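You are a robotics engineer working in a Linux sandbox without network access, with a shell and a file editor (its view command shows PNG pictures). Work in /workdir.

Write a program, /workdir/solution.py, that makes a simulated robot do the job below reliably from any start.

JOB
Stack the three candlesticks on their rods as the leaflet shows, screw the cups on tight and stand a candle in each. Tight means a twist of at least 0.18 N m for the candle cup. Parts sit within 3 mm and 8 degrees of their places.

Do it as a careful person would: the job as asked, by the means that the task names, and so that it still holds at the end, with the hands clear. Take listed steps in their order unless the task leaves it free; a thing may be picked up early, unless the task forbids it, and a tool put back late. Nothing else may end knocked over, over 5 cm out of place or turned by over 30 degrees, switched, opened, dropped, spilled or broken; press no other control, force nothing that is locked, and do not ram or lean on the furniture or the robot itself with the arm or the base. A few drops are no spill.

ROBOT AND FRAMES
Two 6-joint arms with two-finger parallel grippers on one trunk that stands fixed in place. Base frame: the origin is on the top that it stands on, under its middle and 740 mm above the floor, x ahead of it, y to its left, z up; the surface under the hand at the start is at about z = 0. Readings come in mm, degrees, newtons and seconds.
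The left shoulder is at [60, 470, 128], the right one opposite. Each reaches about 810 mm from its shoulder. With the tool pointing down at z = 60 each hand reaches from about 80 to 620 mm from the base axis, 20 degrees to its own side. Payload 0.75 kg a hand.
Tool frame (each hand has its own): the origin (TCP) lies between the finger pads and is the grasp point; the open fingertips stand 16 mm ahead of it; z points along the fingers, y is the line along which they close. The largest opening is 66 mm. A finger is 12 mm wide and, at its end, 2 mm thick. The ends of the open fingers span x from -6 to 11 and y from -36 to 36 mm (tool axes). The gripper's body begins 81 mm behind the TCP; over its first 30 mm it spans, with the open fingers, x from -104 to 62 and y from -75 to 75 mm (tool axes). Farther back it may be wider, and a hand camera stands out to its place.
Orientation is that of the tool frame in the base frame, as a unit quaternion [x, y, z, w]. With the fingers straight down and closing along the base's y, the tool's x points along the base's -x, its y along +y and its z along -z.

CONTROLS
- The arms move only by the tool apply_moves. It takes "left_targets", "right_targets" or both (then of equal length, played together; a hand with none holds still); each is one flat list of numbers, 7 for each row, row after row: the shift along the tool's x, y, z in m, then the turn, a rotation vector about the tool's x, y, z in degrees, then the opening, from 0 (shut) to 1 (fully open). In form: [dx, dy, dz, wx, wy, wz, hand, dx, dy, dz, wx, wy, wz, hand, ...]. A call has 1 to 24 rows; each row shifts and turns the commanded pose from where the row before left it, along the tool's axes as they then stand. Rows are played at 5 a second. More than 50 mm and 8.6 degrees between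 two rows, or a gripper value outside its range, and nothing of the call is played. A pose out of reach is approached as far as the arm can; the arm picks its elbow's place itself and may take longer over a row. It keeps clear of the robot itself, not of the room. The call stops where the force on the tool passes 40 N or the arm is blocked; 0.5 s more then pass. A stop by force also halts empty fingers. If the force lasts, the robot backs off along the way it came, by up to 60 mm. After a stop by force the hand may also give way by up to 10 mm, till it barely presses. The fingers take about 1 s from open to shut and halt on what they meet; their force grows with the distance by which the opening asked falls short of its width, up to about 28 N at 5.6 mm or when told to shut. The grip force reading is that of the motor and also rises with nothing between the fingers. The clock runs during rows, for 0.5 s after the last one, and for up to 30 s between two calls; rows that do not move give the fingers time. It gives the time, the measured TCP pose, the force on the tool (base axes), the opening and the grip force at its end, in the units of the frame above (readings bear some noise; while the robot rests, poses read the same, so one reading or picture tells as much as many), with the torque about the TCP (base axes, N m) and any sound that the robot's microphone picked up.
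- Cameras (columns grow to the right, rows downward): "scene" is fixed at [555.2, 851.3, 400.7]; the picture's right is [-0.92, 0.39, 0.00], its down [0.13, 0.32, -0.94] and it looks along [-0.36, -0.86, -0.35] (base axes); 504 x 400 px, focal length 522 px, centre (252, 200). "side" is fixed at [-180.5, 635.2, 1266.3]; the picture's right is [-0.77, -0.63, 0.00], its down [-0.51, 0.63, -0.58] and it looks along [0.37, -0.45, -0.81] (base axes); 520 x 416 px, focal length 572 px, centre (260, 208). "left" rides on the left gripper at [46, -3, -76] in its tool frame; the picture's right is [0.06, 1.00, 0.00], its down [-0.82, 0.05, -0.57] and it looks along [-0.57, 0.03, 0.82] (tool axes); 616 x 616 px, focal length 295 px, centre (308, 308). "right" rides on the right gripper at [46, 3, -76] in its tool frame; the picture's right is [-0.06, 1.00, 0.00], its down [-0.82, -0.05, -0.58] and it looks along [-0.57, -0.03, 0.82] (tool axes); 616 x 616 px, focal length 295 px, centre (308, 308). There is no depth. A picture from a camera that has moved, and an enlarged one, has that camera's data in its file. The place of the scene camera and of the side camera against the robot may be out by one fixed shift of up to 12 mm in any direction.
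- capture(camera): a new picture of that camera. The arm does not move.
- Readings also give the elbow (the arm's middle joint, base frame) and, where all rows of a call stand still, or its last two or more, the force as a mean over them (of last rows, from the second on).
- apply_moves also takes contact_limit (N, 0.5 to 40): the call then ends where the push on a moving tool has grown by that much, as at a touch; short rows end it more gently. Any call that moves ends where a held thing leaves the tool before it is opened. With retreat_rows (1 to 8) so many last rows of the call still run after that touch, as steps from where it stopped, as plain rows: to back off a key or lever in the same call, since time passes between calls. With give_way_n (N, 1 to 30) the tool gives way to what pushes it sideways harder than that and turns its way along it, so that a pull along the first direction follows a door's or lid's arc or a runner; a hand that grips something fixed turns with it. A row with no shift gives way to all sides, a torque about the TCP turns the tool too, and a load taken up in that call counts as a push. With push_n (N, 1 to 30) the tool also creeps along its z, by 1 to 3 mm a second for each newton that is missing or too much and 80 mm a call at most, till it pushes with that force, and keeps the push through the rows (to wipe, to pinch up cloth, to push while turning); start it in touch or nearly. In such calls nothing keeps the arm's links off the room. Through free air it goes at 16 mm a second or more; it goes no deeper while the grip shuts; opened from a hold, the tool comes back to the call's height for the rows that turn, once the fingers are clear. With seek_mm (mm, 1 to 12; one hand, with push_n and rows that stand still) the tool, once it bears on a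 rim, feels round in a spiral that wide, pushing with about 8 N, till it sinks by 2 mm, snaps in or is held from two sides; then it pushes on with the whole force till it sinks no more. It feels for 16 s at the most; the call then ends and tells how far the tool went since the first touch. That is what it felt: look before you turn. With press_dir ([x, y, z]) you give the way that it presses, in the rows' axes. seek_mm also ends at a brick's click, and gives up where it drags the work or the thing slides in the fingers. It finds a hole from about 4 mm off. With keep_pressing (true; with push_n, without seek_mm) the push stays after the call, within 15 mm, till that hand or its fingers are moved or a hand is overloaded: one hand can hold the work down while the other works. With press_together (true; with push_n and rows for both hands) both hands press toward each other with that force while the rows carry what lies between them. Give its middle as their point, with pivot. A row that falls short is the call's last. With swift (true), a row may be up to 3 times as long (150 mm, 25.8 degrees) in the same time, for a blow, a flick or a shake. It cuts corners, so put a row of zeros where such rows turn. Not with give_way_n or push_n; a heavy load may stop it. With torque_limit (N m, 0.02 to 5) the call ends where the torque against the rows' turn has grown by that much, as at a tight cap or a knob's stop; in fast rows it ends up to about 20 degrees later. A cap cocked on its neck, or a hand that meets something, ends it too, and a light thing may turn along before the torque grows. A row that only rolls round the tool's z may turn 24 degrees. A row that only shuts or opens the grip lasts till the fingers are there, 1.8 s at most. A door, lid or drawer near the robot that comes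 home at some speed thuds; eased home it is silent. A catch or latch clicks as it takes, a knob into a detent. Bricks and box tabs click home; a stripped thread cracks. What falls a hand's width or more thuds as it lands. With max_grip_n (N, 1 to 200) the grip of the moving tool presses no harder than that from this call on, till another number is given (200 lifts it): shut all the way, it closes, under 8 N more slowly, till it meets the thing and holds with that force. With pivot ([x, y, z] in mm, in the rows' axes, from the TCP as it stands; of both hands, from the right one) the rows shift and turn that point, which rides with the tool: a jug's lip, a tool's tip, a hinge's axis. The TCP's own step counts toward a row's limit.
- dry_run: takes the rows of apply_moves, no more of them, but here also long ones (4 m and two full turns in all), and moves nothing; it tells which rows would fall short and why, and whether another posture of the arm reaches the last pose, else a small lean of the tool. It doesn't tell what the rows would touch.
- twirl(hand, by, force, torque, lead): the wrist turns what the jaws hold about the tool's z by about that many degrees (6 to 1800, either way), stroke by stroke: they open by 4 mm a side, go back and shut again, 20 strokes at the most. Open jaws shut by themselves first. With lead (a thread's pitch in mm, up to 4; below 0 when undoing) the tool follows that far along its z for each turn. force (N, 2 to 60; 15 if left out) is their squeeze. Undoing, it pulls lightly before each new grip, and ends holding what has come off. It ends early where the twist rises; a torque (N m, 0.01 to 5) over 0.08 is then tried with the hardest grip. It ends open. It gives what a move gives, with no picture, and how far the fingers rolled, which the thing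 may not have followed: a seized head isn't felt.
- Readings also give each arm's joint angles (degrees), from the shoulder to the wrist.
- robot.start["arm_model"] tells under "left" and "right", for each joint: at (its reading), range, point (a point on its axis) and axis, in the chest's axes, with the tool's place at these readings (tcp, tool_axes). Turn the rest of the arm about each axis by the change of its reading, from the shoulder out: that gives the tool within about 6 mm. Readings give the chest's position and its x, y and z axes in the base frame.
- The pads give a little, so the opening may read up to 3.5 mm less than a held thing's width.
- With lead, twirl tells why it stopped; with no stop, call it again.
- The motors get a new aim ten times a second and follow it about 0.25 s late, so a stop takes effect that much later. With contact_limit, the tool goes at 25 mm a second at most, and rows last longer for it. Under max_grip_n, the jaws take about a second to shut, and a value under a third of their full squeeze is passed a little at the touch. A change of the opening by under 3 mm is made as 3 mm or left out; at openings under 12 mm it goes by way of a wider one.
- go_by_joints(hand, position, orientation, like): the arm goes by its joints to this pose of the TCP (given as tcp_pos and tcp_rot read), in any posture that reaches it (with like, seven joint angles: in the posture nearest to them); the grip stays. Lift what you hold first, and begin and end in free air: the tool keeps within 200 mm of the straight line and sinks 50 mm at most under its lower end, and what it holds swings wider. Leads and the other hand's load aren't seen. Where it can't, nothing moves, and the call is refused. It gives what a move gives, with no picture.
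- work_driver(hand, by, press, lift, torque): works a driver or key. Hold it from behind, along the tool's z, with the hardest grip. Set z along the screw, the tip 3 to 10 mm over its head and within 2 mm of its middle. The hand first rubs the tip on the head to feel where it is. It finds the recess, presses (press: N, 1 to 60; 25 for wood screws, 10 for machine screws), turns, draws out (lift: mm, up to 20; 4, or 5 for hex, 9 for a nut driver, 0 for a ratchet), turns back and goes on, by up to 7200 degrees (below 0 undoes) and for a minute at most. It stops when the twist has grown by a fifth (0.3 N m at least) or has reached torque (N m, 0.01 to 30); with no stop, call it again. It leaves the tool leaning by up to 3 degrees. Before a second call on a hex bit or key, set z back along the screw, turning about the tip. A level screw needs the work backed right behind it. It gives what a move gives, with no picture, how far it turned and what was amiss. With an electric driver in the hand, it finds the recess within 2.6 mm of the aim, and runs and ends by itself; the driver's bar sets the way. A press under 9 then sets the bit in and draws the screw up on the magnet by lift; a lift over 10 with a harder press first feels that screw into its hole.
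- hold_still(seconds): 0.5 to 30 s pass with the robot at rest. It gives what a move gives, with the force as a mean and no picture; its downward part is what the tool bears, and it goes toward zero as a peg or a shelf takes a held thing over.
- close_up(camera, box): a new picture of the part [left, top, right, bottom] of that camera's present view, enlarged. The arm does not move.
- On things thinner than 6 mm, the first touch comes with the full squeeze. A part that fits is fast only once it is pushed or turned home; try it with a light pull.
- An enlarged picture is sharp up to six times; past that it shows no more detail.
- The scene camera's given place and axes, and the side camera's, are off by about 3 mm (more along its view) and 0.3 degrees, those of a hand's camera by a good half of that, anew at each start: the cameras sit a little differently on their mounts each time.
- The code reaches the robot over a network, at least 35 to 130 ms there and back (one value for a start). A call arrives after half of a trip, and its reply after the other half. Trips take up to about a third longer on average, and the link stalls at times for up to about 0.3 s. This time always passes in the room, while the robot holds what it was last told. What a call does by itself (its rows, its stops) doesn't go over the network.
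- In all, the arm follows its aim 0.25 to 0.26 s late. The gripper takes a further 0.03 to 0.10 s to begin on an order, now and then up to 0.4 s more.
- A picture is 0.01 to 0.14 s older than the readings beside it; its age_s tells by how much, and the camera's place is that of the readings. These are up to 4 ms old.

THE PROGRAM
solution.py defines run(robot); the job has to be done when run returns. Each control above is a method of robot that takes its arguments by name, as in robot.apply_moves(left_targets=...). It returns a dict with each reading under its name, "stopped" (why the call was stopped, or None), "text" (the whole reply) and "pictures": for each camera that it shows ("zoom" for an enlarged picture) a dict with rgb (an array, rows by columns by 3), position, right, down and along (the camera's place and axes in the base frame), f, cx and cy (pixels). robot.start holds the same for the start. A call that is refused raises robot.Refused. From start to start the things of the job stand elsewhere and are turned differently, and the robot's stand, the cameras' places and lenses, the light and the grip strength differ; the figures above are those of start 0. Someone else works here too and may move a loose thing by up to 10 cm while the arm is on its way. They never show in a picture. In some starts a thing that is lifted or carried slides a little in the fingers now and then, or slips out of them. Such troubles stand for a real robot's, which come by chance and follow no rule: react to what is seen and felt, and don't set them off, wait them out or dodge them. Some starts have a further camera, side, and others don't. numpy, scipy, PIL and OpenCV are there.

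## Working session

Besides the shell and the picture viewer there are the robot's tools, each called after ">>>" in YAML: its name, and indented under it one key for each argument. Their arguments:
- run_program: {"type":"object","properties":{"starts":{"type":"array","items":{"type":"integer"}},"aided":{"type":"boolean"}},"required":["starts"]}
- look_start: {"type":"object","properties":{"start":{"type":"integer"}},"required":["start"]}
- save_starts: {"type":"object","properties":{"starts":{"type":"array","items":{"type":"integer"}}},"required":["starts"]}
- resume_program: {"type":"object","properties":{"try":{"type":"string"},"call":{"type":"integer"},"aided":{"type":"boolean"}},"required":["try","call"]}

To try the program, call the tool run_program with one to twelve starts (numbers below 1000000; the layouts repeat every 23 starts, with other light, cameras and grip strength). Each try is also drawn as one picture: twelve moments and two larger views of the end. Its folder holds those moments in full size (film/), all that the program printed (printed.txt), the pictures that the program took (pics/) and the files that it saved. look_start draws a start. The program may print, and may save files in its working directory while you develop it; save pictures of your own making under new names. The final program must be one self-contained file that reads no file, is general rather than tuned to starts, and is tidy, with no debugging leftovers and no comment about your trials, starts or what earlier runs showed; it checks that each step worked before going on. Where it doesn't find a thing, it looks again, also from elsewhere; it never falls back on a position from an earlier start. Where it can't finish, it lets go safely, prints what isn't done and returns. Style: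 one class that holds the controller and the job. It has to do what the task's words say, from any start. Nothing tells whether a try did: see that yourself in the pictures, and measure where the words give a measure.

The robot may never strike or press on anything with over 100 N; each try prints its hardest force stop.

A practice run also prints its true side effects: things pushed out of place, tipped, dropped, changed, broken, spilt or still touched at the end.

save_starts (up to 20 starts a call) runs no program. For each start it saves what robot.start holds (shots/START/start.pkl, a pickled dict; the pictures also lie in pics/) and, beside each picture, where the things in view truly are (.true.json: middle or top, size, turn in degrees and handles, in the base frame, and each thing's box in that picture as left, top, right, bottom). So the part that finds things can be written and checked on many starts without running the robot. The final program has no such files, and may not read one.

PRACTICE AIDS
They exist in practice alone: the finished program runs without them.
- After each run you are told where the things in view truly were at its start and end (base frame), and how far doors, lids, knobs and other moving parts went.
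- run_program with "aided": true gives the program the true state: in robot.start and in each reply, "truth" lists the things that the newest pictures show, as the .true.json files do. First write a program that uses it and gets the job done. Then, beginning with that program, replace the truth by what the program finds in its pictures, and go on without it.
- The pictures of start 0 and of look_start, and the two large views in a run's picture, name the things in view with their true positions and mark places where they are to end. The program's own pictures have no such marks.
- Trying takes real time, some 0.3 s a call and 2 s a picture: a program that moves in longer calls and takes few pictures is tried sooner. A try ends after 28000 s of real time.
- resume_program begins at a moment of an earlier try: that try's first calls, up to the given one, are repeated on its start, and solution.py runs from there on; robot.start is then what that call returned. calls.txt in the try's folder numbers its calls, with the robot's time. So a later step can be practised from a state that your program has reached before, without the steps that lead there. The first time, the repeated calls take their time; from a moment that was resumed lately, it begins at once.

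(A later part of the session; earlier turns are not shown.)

```bash
cd /workdir && cat src/30_vision.py src/40_survey.py
```

```text
    # ---- Pictures ------------------------------------------------------------------------

    def view_of(self, hand, picture):
        """A picture of a hand camera, with the joint readings at which it was taken."""
        return self.register(Record(hand=hand, q=self.joints(hand), rgb=picture["rgb"], f=picture["f"],
                                    middle=np.array([picture["cx"], picture["cy"]])))

    def capture(self, hand):
        return self.view_of(hand, self.robot.capture(camera=hand)["pictures"][hand])

    def enlarge(self, hand, centre, reach):
        """An enlarged picture of all within `reach` of a point; None if that is out of view."""
        lens = self.view_of(hand, self.arms[hand].lens)
        size = lens.rgb.shape[0]
        middle = self.project(lens, centre)
        if self.depth(lens, centre) < 40 or middle.min() < 0 or middle.max() > size:
            return None
        rim = self.project(lens, centre + reach * ring(12) @ frame(centre - lens.eye).T)
        side = int(np.clip(np.ptp(rim, axis=0).max(), size / 6 + 1, size))
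        corner = np.clip((rim.min(0) + rim.max(0) - side) / 2, 0, size - side).astype(int)
        reply = self.robot.close_up(camera=hand, box=[*corner.tolist(), *(corner + side).tolist()])
        return self.view_of(hand, reply["pictures"]["zoom"])

    def register(self, view):
        """Gives the view its camera's true place, as far as the calibration knows it."""
        arm = self.arms[view.hand]
        view.tcp, view.tool = self.pose(view.hand, view.q)
        view.eye = view.tcp + view.tool @ (arm.eye + arm.eye_shift)
        view.axes = arm.gaze @ view.tool.T
        return view

    @staticmethod
    def project(view, points):
        seen = (points - view.eye) @ view.axes.T
        return seen[..., :2] / np.maximum(seen[..., 2:], 1e-3) * view.f + view.middle

    @staticmethod
    def ray(view, pixel):
        return np.append((pixel - view.middle) / view.f, 1) @ view.axes

    @staticmethod
    def depth(view, points):
        return (points - view.eye) @ view.axes[2]

    def cut_out(self, view, centre, reach, grain):
        """The picture within `reach` of a point, with pixels no finer than `grain` mm."""
        corners = self.project(view, centre + reach * cone(UP, 180, 40))
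        size = np.array(view.rgb.shape[1::-1])
        low = np.clip(corners.min(0) - 4, 0, size - 16).astype(int)
        high = np.clip(corners.max(0) + 4, low + 16, size).astype(int)
        rgb = view.rgb[low[1]:high[1], low[0]:high[0]]
        scale = min(1.0, max(self.depth(view, centre) / view.f / grain, 0.1))
        rgb = cv2.resize(rgb, None, fx=scale, fy=scale, interpolation=cv2.INTER_AREA)
        return Record(**{**vars(view), "rgb": rgb, "f": view.f * scale,
                         "middle": (view.middle - low) * scale})

    def tint(self, view):
        """Brightness, warmth and redness of each pixel against the mat."""
        r, g, b = cv2.split(np.log(cv2.blur(view.rgb.astype(np.float32), (3, 3)) + 8))
        tint = np.dstack([(r + g + b) / 3, r - b, r - g - 0.45 * (r - b)])
        return tint - self.arms[view.hand].mat_colour.astype(np.float32)

    @staticmethod
    def likeness(tint, kind):
        dark, bright, warm, warm_spread, red, red_spread = COLOUR[kind]
        off = ((tint[..., 1] - warm) / warm_spread) ** 2 + ((tint[..., 2] - red) / red_spread) ** 2
        return np.exp(-off / 2) * ((tint[..., 0] > dark) & (tint[..., 0] < bright))

    def flatten(self, view, image, height, farthest=520):
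        """An image laid onto the plan view at some height, and the cells that it covers."""
        points = np.dstack([self.cells, np.full(PLAN_SHAPE, height)])
        pixels = (self.project(view, points) - 0.5).astype(np.float32)
        free = cv2.remap(np.uint8(~self.arms[view.hand].fingers), pixels, None, cv2.INTER_NEAREST)
        covered = (free > 0) & (np.linalg.norm(points - view.eye, axis=-1) < farthest)
        return cv2.remap(image.astype(np.float32), pixels, None, cv2.INTER_LINEAR), covered

    # ---- Fitting a part's outline to a picture -------------------------------------------

    def outline(self, view, kind, centre, axis, gap=2.0):
        """A part's outline: offsets from its centre, pixels and their normals."""
        sight = view.eye - centre
        axes = frame(axis, sight)
        distance = 1.25 ** round(np.log(np.linalg.norm(sight)) / np.log(1.25))
        points, tangents, length = contour(kind, 3 * round(angle_between(sight, axis) / 3), distance)
        taken = np.searchsorted(length, np.arange(gap / 2, length[-1], gap))
        points, tangents = points[taken] @ axes.T, tangents[taken] @ axes.T
        pixels = self.project(view, centre + points)
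        ahead = unit(self.project(view, centre + points + tangents * 0.1) - pixels)
        return points, pixels, ahead[:, ::-1] * [1, -1]

    @staticmethod
    def edges(view, blur):
        """Edge strength times the cosine and the sine of twice the edge's direction."""
        light = cv2.GaussianBlur(np.log(view.rgb.astype(np.float32) + 25), (0, 0), blur)
        gx, gy = cv2.Scharr(light, -1, 1, 0) / 32, cv2.Scharr(light, -1, 0, 1) / 32
        cosine, sine = (gx * gx - gy * gy).mean(2), (2 * gx * gy).mean(2)
        power = np.hypot(cosine, sine) + 1e-12
        around = cv2.blur(np.sqrt(power), (7, 7))
        ridge = np.maximum(np.sqrt(power) - 0.8 * around, 0)
        weight = ridge / (ridge + max(0.006, np.median(around)) + 0.5 * around) / power
        return cosine * weight, sine * weight

    def soft_edges(self, view):
        return [np.pad(cv2.GaussianBlur(m, (0, 0), 1), MARGIN) for m in self.edges(view, 0.8)]

    @staticmethod
    def doubled(normals):
        return normals[:, 0] ** 2 - normals[:, 1] ** 2, 2 * normals[:, 0] * normals[:, 1]

    def sweep(self, edges, pixels, normals, reach):
        """The best score of an outline shifted by up to `reach` pixels, and that shift."""
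        at = np.floor(pixels).astype(int) - reach + MARGIN
        inside = ((at >= 0) & (at < np.array(edges[0].shape[::-1]) - 2 * reach)).all(1)
        size = (2 * reach + 1,) * 2
        scores = sum(np.tensordot(weight[inside].astype(np.float32),
                                  sliding_window_view(m, size)[at[inside, 1], at[inside, 0]], 1)
                     for m, weight in zip(edges, self.doubled(normals)))
        row, column = np.unravel_index(scores.argmax(), size)
        return scores[row, column] / len(pixels), np.array([column, row]) - reach

    def refine(self, view, edges, kind, centre, axis, spreads, upright=False):
        """Moves and turns an outline onto the edges."""
        size, half = np.linalg.norm(SECTION[kind], axis=1).max(), 30
        for spread in spreads:
            points, pixels, normals = self.outline(view, kind, centre, axis)
            scale = spread * view.f / self.depth(view, centre)
            step = max(0.35, scale / 10)
            across = pixels[:, None] + normals[:, None] * np.arange(-half, half + 1)[:, None] * step
            across = (across - 0.5).astype(np.float32)
            profiles = sum(cv2.remap(m, across, None, cv2.INTER_LINEAR) * weight[:, None]
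                           for m, weight in zip(edges, self.doubled(normals)))
            sight = centre - view.eye
            shifts = np.array([*frame(sight).T[:2], sight / RADIUS[kind]])
            tilts = frame(axis).T[:2] / size * (not upright)
            moves = [*shifts, cross(tilts[0], points), cross(tilts[1], points)]
            slopes = np.array([((self.project(view, centre + points + m * 0.01) - pixels)
                                * normals).sum(1) for m in moves]) * 100 / step
            values, vectors = np.linalg.eigh(slopes @ slopes.T / len(points))
            whiten = (vectors / np.sqrt(values + values.max() * 0.03)).T
            rows, best = np.arange(len(points)), np.zeros(5)

            def score(trials, table):
                whole, rest = np.divmod(np.clip(trials @ slopes + half, 0, 2 * half - 1e-3), 1)
                whole = whole.astype(int)
                return (table[rows, whole] * (1 - rest) + table[rows, whole + 1] * rest).mean(-1)

            for width in np.geomspace(scale / step * 0.35, 0.15, 8):
                trials = best + self.random.normal(size=(100, 5)) @ whiten * width
                table = gaussian_filter1d(profiles, max(width * 1.2, 0.7), axis=1)
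                best = trials[np.argsort(-score(trials, table))[:10]].mean(0)
            centre = centre + best[:3] @ shifts
            axis = unit(axis + cross(best[3:] @ tilts, axis))
        quality = score(best, profiles)
        return Record(kind=kind, centre=centre, axis=axis, score=quality,
                      evidence=(quality - 0.15) * len(points))

    def locate(self, view, kind, guess, axes, reach, scales=(0.95, 1, 1.05), upright=False):
        """The pose near a guess, and about one of the axes, that fits the picture best."""
        extent = np.linalg.norm(SECTION[kind], axis=1).max() * 1.15 + reach
        coarse = self.cut_out(view, guess, extent, 0.3 if kind == "rod" else 0.7)
        edges, depth = self.soft_edges(coarse), self.depth(view, guess)
        reach = min(int(reach * coarse.f / depth) + 1, MARGIN - 10)
        trials = []
        for scale in scales:
            centre = view.eye + (guess - view.eye) * scale
            for axis in axes:
                _, pixels, normals = self.outline(coarse, kind, centre, axis, 3.5)
                score, shift = self.sweep(edges, pixels, normals, reach)
                ray = self.ray(coarse, self.project(coarse, centre) + shift)
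                trials.append((score * np.sqrt(len(pixels)), view.eye + ray * depth * scale, axis))
        trials.sort(key=lambda trial: -trial[0])
        fine = self.cut_out(view, trials[0][1], extent, 0.08 if kind == "rod" else 0.15)
        edges = self.edges(fine, 1.0 if depth / fine.f < 0.5 else 0.8)
        first = 0.6 if kind == "rod" else 1.2
        fit = max((self.refine(fine, edges, kind, *trial[1:], (first,), upright)
                   for trial in trials[:5]), key=lambda fit: fit.evidence)
        fit = self.refine(fine, edges, kind, fit.centre, fit.axis, (first * 0.7, first * 0.35), upright)
        if kind in REVERSIBLE and fit.axis[2] < 0:
            fit.axis = -fit.axis
        fit.colour = self.colour_match(coarse, kind, fit.centre, fit.axis)
        fit.view, fit.seen = view, view.axes @ (fit.centre - view.eye)
        fit.seen_axis = view.axes @ fit.axis
        return fit

    def inspect(self, hand, kind, guess, axes, reach, least=0.2, **options):
        """Takes an enlarged picture of a part and fits its pose; None if it is not there."""
        view = self.enlarge(hand, guess, np.linalg.norm(SECTION[kind], axis=1).max() + reach)
        fit = view and self.locate(view, kind, guess, axes, reach, **options)
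        return fit if fit and fit.score > least and fit.colour > 0.15 else None

    def colour_match(self, view, kind, centre, axis):
        """How well the colours within an outline suit the kind of part, from 0 to 1."""
        mask = np.zeros(view.rgb.shape[:2], np.uint8)
        pixels = self.outline(view, kind, centre, axis, 4.0)[1]
        cv2.fillConvexPoly(mask, cv2.convexHull(np.clip(pixels, -999, 1999).astype(np.int32)), 1)
        if kind not in COLOUR or not mask.any():
            return 1.0
        return float(self.likeness(self.tint(view)[mask > 0], kind).mean())

    # ---- Finding parts in a wide picture -------------------------------------------------

    def patches(self, view, likeness, radius, height):
        """Places where a patch of about that radius stands out in a likeness map."""
        plan, covered = self.flatten(view, likeness, height)
        plan = plan * covered
        inner, outer = (round(radius * k / PLAN_CELL) | 1 for k in (1.5, 3.6))
        contrast = cv2.blur(plan, (inner, inner)) - cv2.blur(plan, (outer, outer))
        contrast = cv2.GaussianBlur(contrast, (0, 0), 1.5)
        peaks = (contrast > 0.17) & (contrast == cv2.dilate(contrast, np.ones((outer, outer))))
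        return [np.append(cell, height) for cell in self.cells[peaks & covered]]

    def round_shapes(self, view):
        """Places where the edges show a ball of a large bead's size."""
        edges, found = self.soft_edges(view), []
        covered = self.flatten(view, view.rgb[..., 0], 20.0)[1]
        near = cv2.dilate(np.uint8(covered), np.ones((21, 21)))[::24, ::24] > 0
        for cell in self.cells[::24, ::24][near]:
            centre = np.append(cell, 22.0)
            depth = max(self.depth(view, centre), 60)
            outline = self.outline(view, "ball", centre, view.eye - centre, 3.0)
            score, shift = self.sweep(edges, *outline[1:], min(int(36 * view.f / depth), 60))
            ray = self.ray(view, self.project(view, centre) + shift)
            point = view.eye + ray * (22.0 - view.eye[2]) / min(ray[2], -0.1)
            if score > 0.11 and all(np.linalg.norm(point - other) > 10 for other in found):
                found.append(point)
        return found

    @staticmethod
    def postures(kind):
        """The axes about which a loose part of this kind can rest."""
        if kind == "candle":
            return np.vstack([cone(UP, 30, 8), ring(45)])
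        axes = [cone(UP, 30, 13)]
        if kind not in REVERSIBLE:
            axes.append(-UP)
        if kind not in ("foot", "disc", "plate"):
            axes.append(ring(18) if kind == "cup" else ring(9, 180))
        return np.vstack(axes)

    def guesses(self, view, kind, tint):
        """Where a part of this kind may be: a centre, the axes to try and how far to search."""
        likeness, axes = self.likeness(tint, kind), self.postures(kind)
        if kind == "candle":
            return ([(tip - UP * 34, axes[axes[:, 2] > 0.5], 22)
                     for tip in self.patches(view, likeness, 10, MAT_TOP + 72)]
                    + [(middle, axes[axes[:, 2] < 0.5], 32)
                       for middle in self.patches(view, likeness, 16, 13.0)])
        if kind == "large bead":
            smooth = cv2.blur(likeness, (15, 15))
            pixels = [(p, np.clip(self.project(view, p), 0, len(smooth) - 1).astype(int))
                      for p in self.round_shapes(view)]
            return [(p, axes, 6) for p, (column, row) in pixels if smooth[row, column] > 0.35]
        places = self.patches(view, likeness, RADIUS[kind], MAT_TOP - 2 + HALF[kind])
        return [(place, axes, 10) for place in places]

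    def in_sight(self, view, fit):
        """The share of a part's outline that is in the picture and clear of the fingers."""
        fingers = self.arms[view.hand].fingers
        pixels = self.outline(view, fit.kind, fit.centre, fit.axis, 4.0)[1]
        inside = ((pixels > 0) & (pixels < fingers.shape[::-1])).all(1)
        column, row = pixels[inside].astype(int).T
        return (~fingers[row, column]).sum() / len(pixels)

    @staticmethod
    def distinct(fits):
        """Of the fits that lie on one line of sight, the best."""
        kept = []
        for fit in sorted(fits, key=lambda fit: -fit.evidence * fit.colour ** 0.5):
            if all(np.linalg.norm(cross(unit(fit.seen), other.seen)) > 16 for other in kept):
                kept.append(fit)
        return kept

    def spot(self, view, kinds, wanted=lambda point: True):
        """The parts of these kinds in the wide picture just taken, each confirmed enlarged."""
        tint, rough, sure = self.tint(view), [], []
        for kind in kinds:
            for guess, axes, reach in self.guesses(view, kind, tint):
                if 70 < guess[0] < 600 and abs(guess[1]) < 650 and wanted(guess):
                    fit = self.locate(view, kind, guess, axes, reach, (0.95, 1.03))
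                    if (fit.score > 0.235 and fit.colour > 0.2 and self.in_sight(view, fit) > 0.8
                            and np.linalg.norm(fit.seen) < 480):
                        rough.append(fit)
        for fit in self.distinct(rough):
            close = self.enlarge(view.hand, fit.centre, HALF[fit.kind] + RADIUS[fit.kind] + 8)
            if close is None:
                continue
            rivals = [other for other in rough if other.evidence > 0.6 * fit.evidence
                      and np.linalg.norm(cross(unit(fit.seen), other.seen)) < 16]
            for rival in {other.kind: other for other in rivals + [fit]}.values():
                axes = np.vstack([rival.axis, self.postures(rival.kind)])
                sure.append(self.locate(close, rival.kind, rival.centre, axes, 8, (0.97, 1.02)))
        return self.distinct([fit for fit in sure if fit.score > 0.22 and fit.colour > 0.2])

    # ---- Calibration ---------------------------------------------------------------------

    def calibrate_camera(self, hand, views):
        """Finds the open fingers in the pictures, and from them where the camera sits."""
        arm, view = self.arms[hand], views[0]
        stack = np.sort([np.log(v.rgb[..., 0] + 8.0) for v in views], 0)
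        backlit = np.exp(stack[len(views) // 2:].mean(0)).astype(np.float32)
        rays, levels = [], []
        for side in (-1, 1):
            corner = view.tcp + view.tool @ (FINGER_CORNER + [0, side * FULL_GAP / 2, 0])
            left, top = self.project(view, corner).astype(int) - 30
            patch = cv2.resize(backlit[top:top + 60, left:left + 60], None, fx=4, fy=4,
                               interpolation=cv2.INTER_CUBIC)
            levels.append(np.percentile(patch, [8, 60]).mean())
            rows, columns = np.nonzero(patch < levels[-1])
            ahead = -rows - 0.8 * side * columns
            tip = ahead > ahead.max() - 2
            pixel = (np.array([columns[tip].mean(), rows[tip].mean()]) + 0.5) / 4 + [left, top]
            rays.append(self.ray(view, pixel) @ view.tool)
        lengths = np.linalg.lstsq(np.array([-rays[0], rays[1]]).T, [0, FULL_GAP, 0], rcond=None)[0]
        shift = FINGER_CORNER - arm.eye - lengths @ rays / 2
        if np.linalg.norm(shift) < 9:
            arm.eye_shift = shift
        dark = np.uint8(backlit < np.mean(levels))
        dark[:200] = 0
        dark = cv2.morphologyEx(dark, cv2.MORPH_CLOSE, np.ones((61, 61)))
        arm.fingers = cv2.dilate(dark, np.ones((7, 7))) > 0
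        middle = (abs(self.cells[..., 0] - 345) < 135) & (abs(self.cells[..., 1] + 40) < 340)
        flats = [self.flatten(v, self.tint(v), MAT_TOP) for v in views]
        arm.mat_colour += np.median(np.vstack([tint[seen & middle] for tint, seen in flats]), 0)

    @staticmethod
    def resting_height(kind, axis):
        """The height of a part's centre over its lowest point."""
        r, z = SECTION[kind].T
        return (r * np.hypot(axis[0], axis[1]) - z * axis[2]).max()

    def expected_height(self, thing):
        """The height at which the centre of an upright thing should be."""
        if thing.kind == "rod":
            return min(ROD_TIPS, key=lambda tip: abs(tip - thing.centre[2]))
        return HALF[thing.kind] + (self.floor(thing.centre) if self.rods else MAT_TOP)

    def update(self, sighting):
        """Brings a sighting up to date with the calibration."""
        view = self.register(sighting.view)
        sighting.centre = view.eye + sighting.seen @ view.axes
        sighting.axis = sighting.seen_axis @ view.axes

    @staticmethod
    def weight(sighting):
        return sighting.score ** 2 * 400 / np.linalg.norm(sighting.seen)

    def group(self, sightings, radius):
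        """Gathers sightings of the same part, the best supported part first."""
        def same(a, b):
            offset = a.centre - b.centre
            return a.kind == b.kind and np.linalg.norm(offset * [1, 1, 0.5]) < radius

        weights = np.array([self.weight(s) for s in sightings])
        linked = np.array([[same(a, b) for b in sightings] for a in sightings])
        left, groups = np.ones(len(sightings), bool), []
        while left.any():
            support = (linked & left) @ weights * left
            members = linked[support.argmax()] & left
            left &= ~members
            seen = [sightings[i] for i in np.nonzero(members)[0]]
            agreed = [sum(self.weight(b) for b in seen if abs(a.axis @ b.axis) > 0.99) for a in seen]
            best = seen[int(np.argmax(agreed + weights[members]))]
            axes = [s.axis * np.sign(s.axis @ best.axis) * self.weight(s)
                    for s in seen if abs(s.axis @ best.axis) > 0.99]
            groups.append(Record(
                kind=best.kind, sightings=seen, support=support.max(), axis=unit(sum(axes)),
                centre=np.average([s.centre for s in seen], 0, weights[members])))
        return groups

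    def adjust(self, groups, rounds=6):
        """Fits both arms' errors so that all sightings of each part agree."""
        sightings = [s for g in groups for s in g.sightings]
        owner = np.array([i for i, g in enumerate(groups) for _ in g.sightings])
        seen = np.array([s.seen for s in sightings])
        distance = np.linalg.norm(seen, axis=1)
        across = np.array([frame(v).T for v in seen])
        sure = np.array([min(s.score / 0.35, 1) ** 2 for s in sightings])
        size = np.array([RADIUS[s.kind] for s in sightings])
        lateral = 0.25 + distance / 700
        radial = lateral * (1 + distance / size / 4)
        scale = sure[:, None] / np.c_[lateral, lateral, radial]
        flat = np.array([g.axis[2] > 0.99 for g in groups])
        rest = np.array([self.expected_height(g) for g in groups])
        prior = np.radians([[1.0, 2, 2.5, 2.5, 2.5, 2.5], [0.6] * 6, [0.6] * 6, [0.6] * 6])
        prior[3, 3:] = 5.0
        prior = np.tile(prior.ravel(), 2)
        picks = {hand: np.array([s.view.hand == hand for s in sightings]) for hand in SIDE}
        q = np.array([s.view.q for s in sightings])

        def residuals(x):
            centres, local = x[48:].reshape(-1, 3), np.zeros_like(seen)
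            for errors, (hand, pick) in zip((x[:48] * prior).reshape(2, 4, 6), picks.items()):
                arm = self.arms[hand]
                position, rotation = self.pose(hand, q[pick], errors)
                offset = np.einsum("nij,ni->nj", rotation, centres[owner[pick]] - position)
                local[pick] = (offset - arm.eye - arm.eye_shift) @ arm.gaze.T
            misfit = np.einsum("nij,nj->ni", across, local - seen) * scale
            return np.r_[misfit.ravel(), (centres[:, 2] - rest)[flat] / 0.5, x[:48]]

        x = np.r_[np.ravel([arm.errors for arm in self.arms.values()]) / prior,
                  np.ravel([g.centre for g in groups])]
        for tolerance in np.geomspace(12, 1.5, rounds):
            now = residuals(x)
            slopes = np.array([residuals(x + step) - now for step in np.eye(len(x)) * 1e-3]).T * 1e3
            trust = 1 / (1 + (now / tolerance) ** 2)
            trust[-48:] = 1
            weighted = slopes.T * trust
            x -= np.linalg.solve(weighted @ slopes + np.eye(len(x)) * 1e-5, weighted @ now)
        for arm, errors in zip(self.arms.values(), (x[:48] * prior).reshape(2, 4, 6)):
            arm.errors = errors
        for group, centre in zip(groups, x[48:].reshape(-1, 3)):
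            group.centre = centre
        for sighting in sightings:
            self.update(sighting)

    def calibrate_arms(self, sightings):
        """Calibrates both arms on the sightings, and gives the parts that these show."""
        for radius in (40, 20, 10):
            groups = [g for g in self.group(sightings, radius) if len(g.sightings) > 1]
            self.adjust(groups)
            for sighting in sightings:
                self.update(sighting)
        return self.group(sightings, 12)
```

```bash
cd /workdir && cat src/45_map.py src/50_plan.py
```

```text
    # ---- The map of the table ------------------------------------------------------------

    def mosaic(self, views, height):
        """Brightness, warmth and redness in plan view, as most of the views see them."""
        flats = [self.flatten(self.register(v), self.tint(v), height) for v in views]
        stack = np.sort([np.where(seen[..., None], tint, np.inf) for tint, seen in flats], 0)
        count = sum(1 * seen for _, seen in flats)[..., None]
        median = np.take_along_axis(stack, np.minimum(count // 2, len(views) - 1)[None], 0)[0]
        return np.moveaxis(np.where(count > 0, median, np.nan), -1, 0)

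    @staticmethod
    def rectangle(likeness, size, top, span=90):
        """The prism of that size that stands out best in a plan view, and by how much."""
        likeness = np.nan_to_num(np.clip(likeness, -1, 1)).astype(np.float32)
        inner = np.round(np.array(size) / PLAN_CELL).astype(int)
        outer = inner + 10

        def best_at(yaw):
            warp = cv2.getRotationMatrix2D((PLAN_SHAPE[1] / 2, PLAN_SHAPE[0] / 2), yaw, 1)
            warp[:, 2] += 320 - np.array(PLAN_SHAPE[::-1]) / 2
            turned = cv2.warpAffine(likeness, warp, (640, 640))
            inside, whole = (cv2.boxFilter(turned, -1, box, normalize=False) for box in (inner, outer))
            contrast = inside / inner.prod() - (whole - inside) / (outer.prod() - inner.prod())
            _, score, _, cell = cv2.minMaxLoc(contrast)
            cell = cv2.invertAffineTransform(warp) @ np.append(cell - (1 - inner % 2) / 2, 1)
            return score / 2, yaw, cell * PLAN_CELL + PLAN_CORNER

        rough = max(map(best_at, np.arange(-span, span, 3.0) - 90), key=lambda fit: fit[0])[1]
        score, yaw, centre = max(map(best_at, rough + np.arange(-2, 2.1, 0.4)), key=lambda fit: fit[0])
        return prism(centre, top, size=size, yaw=np.radians(yaw)), score

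    def map_plank(self, views):
        """Finds the plank, and from it about where the rods are."""
        _, warm, red = self.mosaic(views, PLANK_TOP)
        likeness = np.minimum((red - 0.028) / 0.015, (warm + 0.15) / 0.03)
        plank, score = self.rectangle(likeness, PLANK_SIZE, PLANK_TOP)
        if score < 0.4:
            return False
        along = turn(2, plank[6])[:, 0]
        if not self.rods:
            self.rods = [Record(stack=[], top=PLANK_TOP) for _ in ROD_TIPS]
        elif along @ (self.rods[2].tip - self.rods[0].tip) < 0:
            along = -along
        for i, rod in enumerate(self.rods):
            rod.tip = np.append(plank[:2], ROD_TIPS[i]) + along * (i - 1) * ROD_SPACING
        self.plank = plank
        return True

    def map_table(self, views):
        """Finds the mat, the rack, the leaflet and whatever else stands behind the mat."""
        bright, warm, red = self.mosaic(views, MAT_TOP / 2)
        brown = np.minimum((red + 0.022) / 0.012, (warm + 0.17) / 0.03)
        self.mat = self.rectangle(brown, MAT_SIZE, MAT_TOP, 30)[0]
        away = turn(2, self.mat[6])[:2, 1]
        behind = (self.cells - self.mat[:2]) @ away - MAT_SIZE[1] / 2
        paper = np.where((behind > -30) & (behind < 130), (-0.2 - warm) / 0.04, 0)
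        paper = cv2.morphologyEx(np.nan_to_num(paper), cv2.MORPH_CLOSE, np.ones((1, 17)))
        foot = self.rectangle(paper, (LEAFLET_WIDTH, 60), 0, 30)[0]
        leaflet = prism(foot[:2] + turn(2, foot[6])[:2, 1] * 120, LEAFLET_TOP, 0,
                        (LEAFLET_WIDTH, 300), foot[6], LEAFLET_SLOPE)
        odd = (behind > 50) & ((warm < -0.22) | (bright < -0.3) | (red > 0.04))
        odd = cv2.morphologyEx(np.uint8(odd), cv2.MORPH_OPEN, np.ones((11, 11)))[::8, ::8] > 0
        others = [prism(cell, 220, 18) for cell in self.cells[::8, ::8][odd]
                  if distances(np.append(cell, 0), leaflet)[0] > 40]
        bright, warm, red = self.mosaic(views, RACK_TOP)
        pale = np.minimum.reduce([(-0.02 - red) / 0.012, (bright - 0.08) / 0.08, (warm + 0.1) / 0.03])
        rack = self.rectangle(pale, RACK_SIZE, RACK_TOP)[0]
        bases = [prism(shoulder, top, radius) for shoulder in SHOULDER.values()
                 for top, radius in ((22, 105), (85, 68), (165, 55))]
        self.fixtures = [leaflet, rack, *others, *bases, prism((0, 0), 50, 60), prism((0, 0), 900, 32)]

    def floor(self, point):
        """The height of the mat or the table under a point."""
        return MAT_TOP if distances(point * [1, 1, 0], self.mat)[0] < 0 else 0.0

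    def bulk(self, part):
        """A loose part as an obstacle."""
        top = part.centre[2] + self.resting_height(part.kind, -part.axis)
        lean = np.hypot(*part.axis[:2])
        length = max(2 * HALF[part.kind] * lean - RADIUS[part.kind], 0)
        return prism(part.centre, top + 6 * (part.kind == "candle") * part.axis[2], RADIUS[part.kind],
                     (length, 0), np.arctan2(part.axis[1], part.axis[0]))

    def obstacles(self, *spared):
        """All that stands on the table, but for the spared parts and rods."""
        prisms = [self.plank.copy(), *self.fixtures]
        prisms += [self.bulk(part) for part in self.parts if not any(part is s for s in spared)]
        for rod in self.rods:
            if any(rod is s for s in spared):
                prisms[0][2] -= 16
                continue
            prisms.append(prism(rod.tip, rod.tip[2], 4))
            prisms += [self.bulk(Record(kind=part.kind, centre=self.on_axis(rod, part.height), axis=UP))
                       for part in rod.stack]
        return np.array(prisms)

    @staticmethod
    def on_axis(rod, height):
        return np.append(rod.tip[:2], height)

    def plausible(self, part):
        """Whether a part that was seen rests on something, and is none that is already known."""
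        lowest = part.centre[2] - self.resting_height(part.kind, part.axis)
        supports = np.array([self.mat, self.plank, self.fixtures[1]])
        below = distances(part.centre * [1, 1, 0], supports) < 10
        return (-7 < lowest < supports[below, 2].max(initial=0) + 6
                and distances(part.centre, self.obstacles()).min() > 6)

    # ---- Keeping clear of things ---------------------------------------------------------

    @staticmethod
    def finger_balls(gap):
        right = FINGER + [0, gap / 2, 0, 0]
        return np.vstack([right, right * [1, -1, 1, 1]])

    @staticmethod
    def load_balls(load):
        radius, half = RADIUS[load.kind], HALF[load.kind]
        size = min(radius, half)
        offsets = np.vstack([ring(6) * (radius - size), np.linspace(-UP, UP, 5) * (half - size)])
        return np.c_[load.centre + offsets @ frame(load.axis).T, np.full(len(offsets), size)]

    def clearance(self, hand, q, gap, prisms, load=None):
        """For each posture, how far the arm keeps from the prisms, and how far from the ground."""
        balls = np.vstack([self.finger_balls(gap), BODY, *([self.load_balls(load)] if load else [])])
        position, rotation = self.pose(hand, q)
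        elbow = self.links(hand, q)[0][:, None]
        wrist = (position - rotation[..., 2] * TOOL)[:, None]
        points = np.hstack([position[:, None] + balls[:, :3] @ np.swapaxes(rotation, 1, 2),
                            wrist + (elbow - wrist) * np.array([[0.15], [0.3], [0.5], [0.7]])])
        radii = np.r_[balls[:, 3], [36] * 4]
        near = prisms[distances(position, prisms).min(0) < 330]
        free = (distances(points, near).min(-1, initial=99) - radii).min(1)
        ground = np.minimum(distances(points, self.mat)[..., 0], points[..., 2]) - radii
        return free, (ground - 4 * (radii > 10)).min(1)

    def raised(self, hand, q, rise):
        """A posture with the wrist higher up, drawn in as far as its reach needs."""
        _, wrist, _, rotation = self.links(hand, q)
        offset = wrist + UP * rise - SHOULDER[hand]
        farthest = np.sqrt(max(max(585, np.linalg.norm(wrist - SHOULDER[hand])) ** 2 - offset[2] ** 2, 1))
        offset[:2] *= min(1, farthest / np.hypot(*offset[:2]))
        q = self.angles(hand, SHOULDER[hand] + offset + rotation[:, 2] * TOOL, rotation)
        return np.clip(q, LOW[hand], HIGH[hand])

    def route(self, hand, goal):
        """The corners of a short joint path to a posture that keeps clear of everything."""
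        arm, start, prisms = self.arms[hand], self.arms[hand].aim, self.obstacles()
        best, rises = None, (0, 40, 90, 150, 230)
        for up, down in sorted(product(rises, rises), key=sum):
            corners = [start, self.raised(hand, start, up), self.raised(hand, goal, down), goal]
            path = np.vstack([start, self.paced(hand, corners, 0.45, ease=False)])
            gap = self.finger_gap(hand)
            free = np.minimum(*self.clearance(hand, path, gap, prisms, arm.load))
            run = np.r_[0, np.cumsum(self.step_sizes(hand, path))] * 12
            need = np.minimum(np.minimum(free[0] + run, free[-1] + run[-1] - run), 32) - 2
            lack = (need - free).max()
            if best is None or lack < best[0] - 1:
                best = lack, corners[1:]
            if lack <= 0:
                break
        return best[1]

    def travel(self, hand, goal):
        """Takes a hand to a posture, with the other one out of its way."""
        for other, arm in self.arms.items():
            if other != hand and not arm.parked:
                self.park(other)
        self.go(hand, goal)

    def go(self, hand, goal):
        self.arms[hand].trim = np.zeros(3)
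        for _ in range(3):
            if not self.drive(hand, self.route(hand, goal)):
                return
            self.recover(hand)
        raise RuntimeError(f"the {hand} arm is blocked")

    def recover(self, hand):
        """After a stop: notes a lost load, rises a little and makes the command known again."""
        arm = self.arms[hand]
        load = arm.load
        self.set_gap(hand, arm.gap)
        position, rotation = self.tool(hand)
        self.line(hand, position + UP * 20, rotation)
        self.sync(hand)
        if load and not self.holds(hand, load.kind):
            arm.load = None
            raise RuntimeError(f"a {load.kind} slipped out of the {hand} hand")

    def lookout(self, hand, x, y, z, heading, lean):
        side = SIDE[hand]
        return self.solve(hand, np.array([x, y * side, z], float), facing_down(heading * side, lean))[0]

    def park(self, hand):
        self.go(hand, self.lookout(hand, *PARKING))
        self.arms[hand].parked = True

    # ---- Choosing how to hold things -----------------------------------------------------

    @staticmethod
    def hold(kind, tilt):
        """A part's pose in the tool's axes, when held at that tilt."""
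        height, reach = GRIP[kind]
        axis = facing_down(0, tilt)[2]
        return Record(kind=kind, axis=axis, centre=np.array([PAD_X, 0, reach]) - axis * height)

    @staticmethod
    def opening(kind):
        return min(2 * RADIUS[kind] + 22, FULL_GAP)

    @staticmethod
    def way_out(rotation):
        """The steepest direction in which open fingers can leave a part."""
        return unit(UP - rotation[..., 1] * rotation[..., 2:, 1])

    @staticmethod
    def carrying(load, centre, axis, like):
        """The tool pose, turned least from `like`, that puts a load at a pose."""
        rotation = swing(like @ load.axis, axis) @ like
        return centre - rotation @ load.centre, rotation

    def ways(self, hand, load, centre, axis, rise, prisms):
        """The ways round in which a hand can bring a load to a pose from above, best first."""
        rotation = frame(axis) @ turn(2, np.radians(np.arange(0, 360, 7.5))) @ frame(load.axis).T
        position = centre - rotation @ load.centre
        above = position + self.way_out(rotation) * rise
        q, usable = self.solve(hand, np.stack([position, above]), np.stack([rotation, rotation]))
        kept = np.nonzero(usable.all(0) & (rotation[:, 2, 2] < -0.3))[0]
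        if not len(kept):
            return []
        q, gap = q[:, kept], self.opening(load.kind)
        free, ground = (values.reshape(2, -1).min(0)
                        for values in self.clearance(hand, q.reshape(-1, 6), gap, prisms))
        spare = np.minimum(q - LOW[hand], HIGH[hand] - q).min((0, 2))
        cost = (40 * np.exp(-free / 6) + 4 * np.exp(-free / 25) + 3 * np.exp(-ground)
                + 3 * np.exp(-spare / 0.1) + q[0, :, 3] ** 2 + 0.25 * q[0, :, 5] ** 2
                + 3 * rotation[kept, 2, 1] ** 2)
        return [Record(hand=hand, position=position[kept[i]], rotation=rotation[kept[i]],
                       q=q[0, i], above=q[1, i], cost=cost[i])
                for i in np.argsort(cost) if cost[i] < 120]

    def costs(self, kind, centre, axis, rise, prisms, tilts=TILTS):
        """The cost of holding a part at a pose, for each hand and tilt that can."""
        options = {(hand, tilt): self.ways(hand, self.hold(kind, tilt), centre, axis, rise, prisms)
                   for hand in SIDE for tilt in tilts}
        return {key: ways[0].cost for key, ways in options.items() if ways}

    def seat(self, kind, rod):
        """A part's centre on a rod: where it comes to rest, and where it is about to go on."""
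        rest = rod.top + HALF[kind] - CUP_DEPTH * (kind == "candle")
        entry = max(rod.top, rod.tip[2]) + HALF[kind]
        return self.on_axis(rod, rest), self.on_axis(rod, entry)

    def fitting_ways(self, hand, load, rod):
        """The ways round in which a hand can put a load on a rod."""
        rest, entry = self.seat(load.kind, rod)
        lowest = self.on_axis(rod, max(rest[2], self.lowest_release(load, rod)))
        return self.ways(hand, load, lowest, UP, entry[2] - lowest[2] + 16, self.obstacles(rod))

    @staticmethod
    def lowest_release(load, rod):
        """The height of a load's centre at which the rod's tip nears the palm."""
        return rod.tip[2] - (PALM - 7 + load.centre[2]) / max(-load.axis[2], 0.5)

    def fitting_costs(self, kind, rod):
        """The cost of putting a part on a rod, for each hand and tilt that can."""
        tilts = {"cup": (0,), "candle": (0, 10, 20, 30, 40, 50, 60)}.get(kind, (0, 10, 20, 30))
        options = {(hand, tilt): self.fitting_ways(hand, self.hold(kind, tilt), rod)
                   for hand in SIDE for tilt in tilts}
        return {(hand, tilt): ways[0].cost + ((tilt - 17) / 14) ** 2
                for (hand, tilt), ways in options.items() if ways}

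    def picking_costs(self, part):
        return self.costs(part.kind, part.centre, part.axis, HOVER, self.obstacles(part))

    @staticmethod
    def cheapest(first, second):
        """The least cost of one hold that does for two poses, and that hold."""
        return min(((first[key] + second[key], key) for key in first if key in second),
                   default=(1000, None))

    def free_spots(self, part, prisms):
        """Roomy, level places within easy reach of both hands, or else of one."""
        cells = self.cells[::4, ::4].reshape(-1, 2)
        cells = np.c_[cells, np.zeros(len(cells))][(abs(cells - [310, 0]) < [200, 420]).all(1)]
        room = distances(cells, prisms).min(1)
        edge = abs(distances(cells, self.mat + [0, 0, 900, 0, 0, 0, 0, 0])[:, 0])
        beyond = []
        for hand, side in SIDE.items():
            x, y, _ = (cells - SHOULDER[hand]).T
            beyond.append(np.maximum.reduce([np.hypot(x, y) - 570, -side * y * 0.33 - x, 0 * x]))
        size = max(RADIUS[part.kind], HALF[part.kind] * (part.axis[2] < 0.7))
        left, spots = (room > size + 16) & (edge > size + 5), []
        for shares in [(1, 1)] * 6 + [(1, 0.1), (0.1, 1)] * 3:
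            worth = np.where(left, np.minimum(room, 85) - np.dot(shares, beyond), -np.inf)
            if left.any():
                spots.append(cells[worth.argmax()])
                left &= np.linalg.norm(cells - spots[-1], axis=1) > 40
        return [spot + UP * self.floor(spot) for spot in spots]

    def relay(self, part, picking, fitting):
        """Where and how best to set a part down on its way: cost, hold, centre and axis."""
        kind, prisms, options = part.kind, self.obstacles(part), []
        spots = self.free_spots(part, prisms)
        for axes in ([UP], ring(8)):
            for spot, axis in product(spots, axes):
                centre = spot + UP * self.resting_height(kind, axis)
                there = self.costs(kind, centre, axis, HOVER, prisms)
                cost, key = self.cheapest(picking, there)
                slanted = [c + 20 for (_, tilt), c in there.items() if 35 < abs(tilt) < 55]
                onward = min([self.cheapest(there, fitting)[0], *(slanted if axis[2] < 0.5 else [])])
                options.append((cost + onward, key, centre, axis))
            if options and (part.axis[2] > 0.7 or min(option[0] for option in options) < 60):
                break
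        return min(options, key=lambda option: option[0], default=(1000, None, None, None))

    def next_move(self, kind, rods):
        """The part to take and its rod, by the pairing that is easiest as a whole."""
        parts = [part for part in self.parts if part.kind == kind]
        picking = [self.picking_costs(part) for part in parts]
        fitting = [self.fitting_costs(kind, rod) for rod in rods]
        table = np.array([[min(self.cheapest(a, b)[0], 25 + min(a.values(), default=200)) + 30 * part.misses
                           for b in fitting] for a, part in zip(picking, parts)])
        i, j = min(zip(*linear_sum_assignment(table)), key=lambda pair: table[pair])
        return parts[i], rods[j], picking[i], fitting[j]
```

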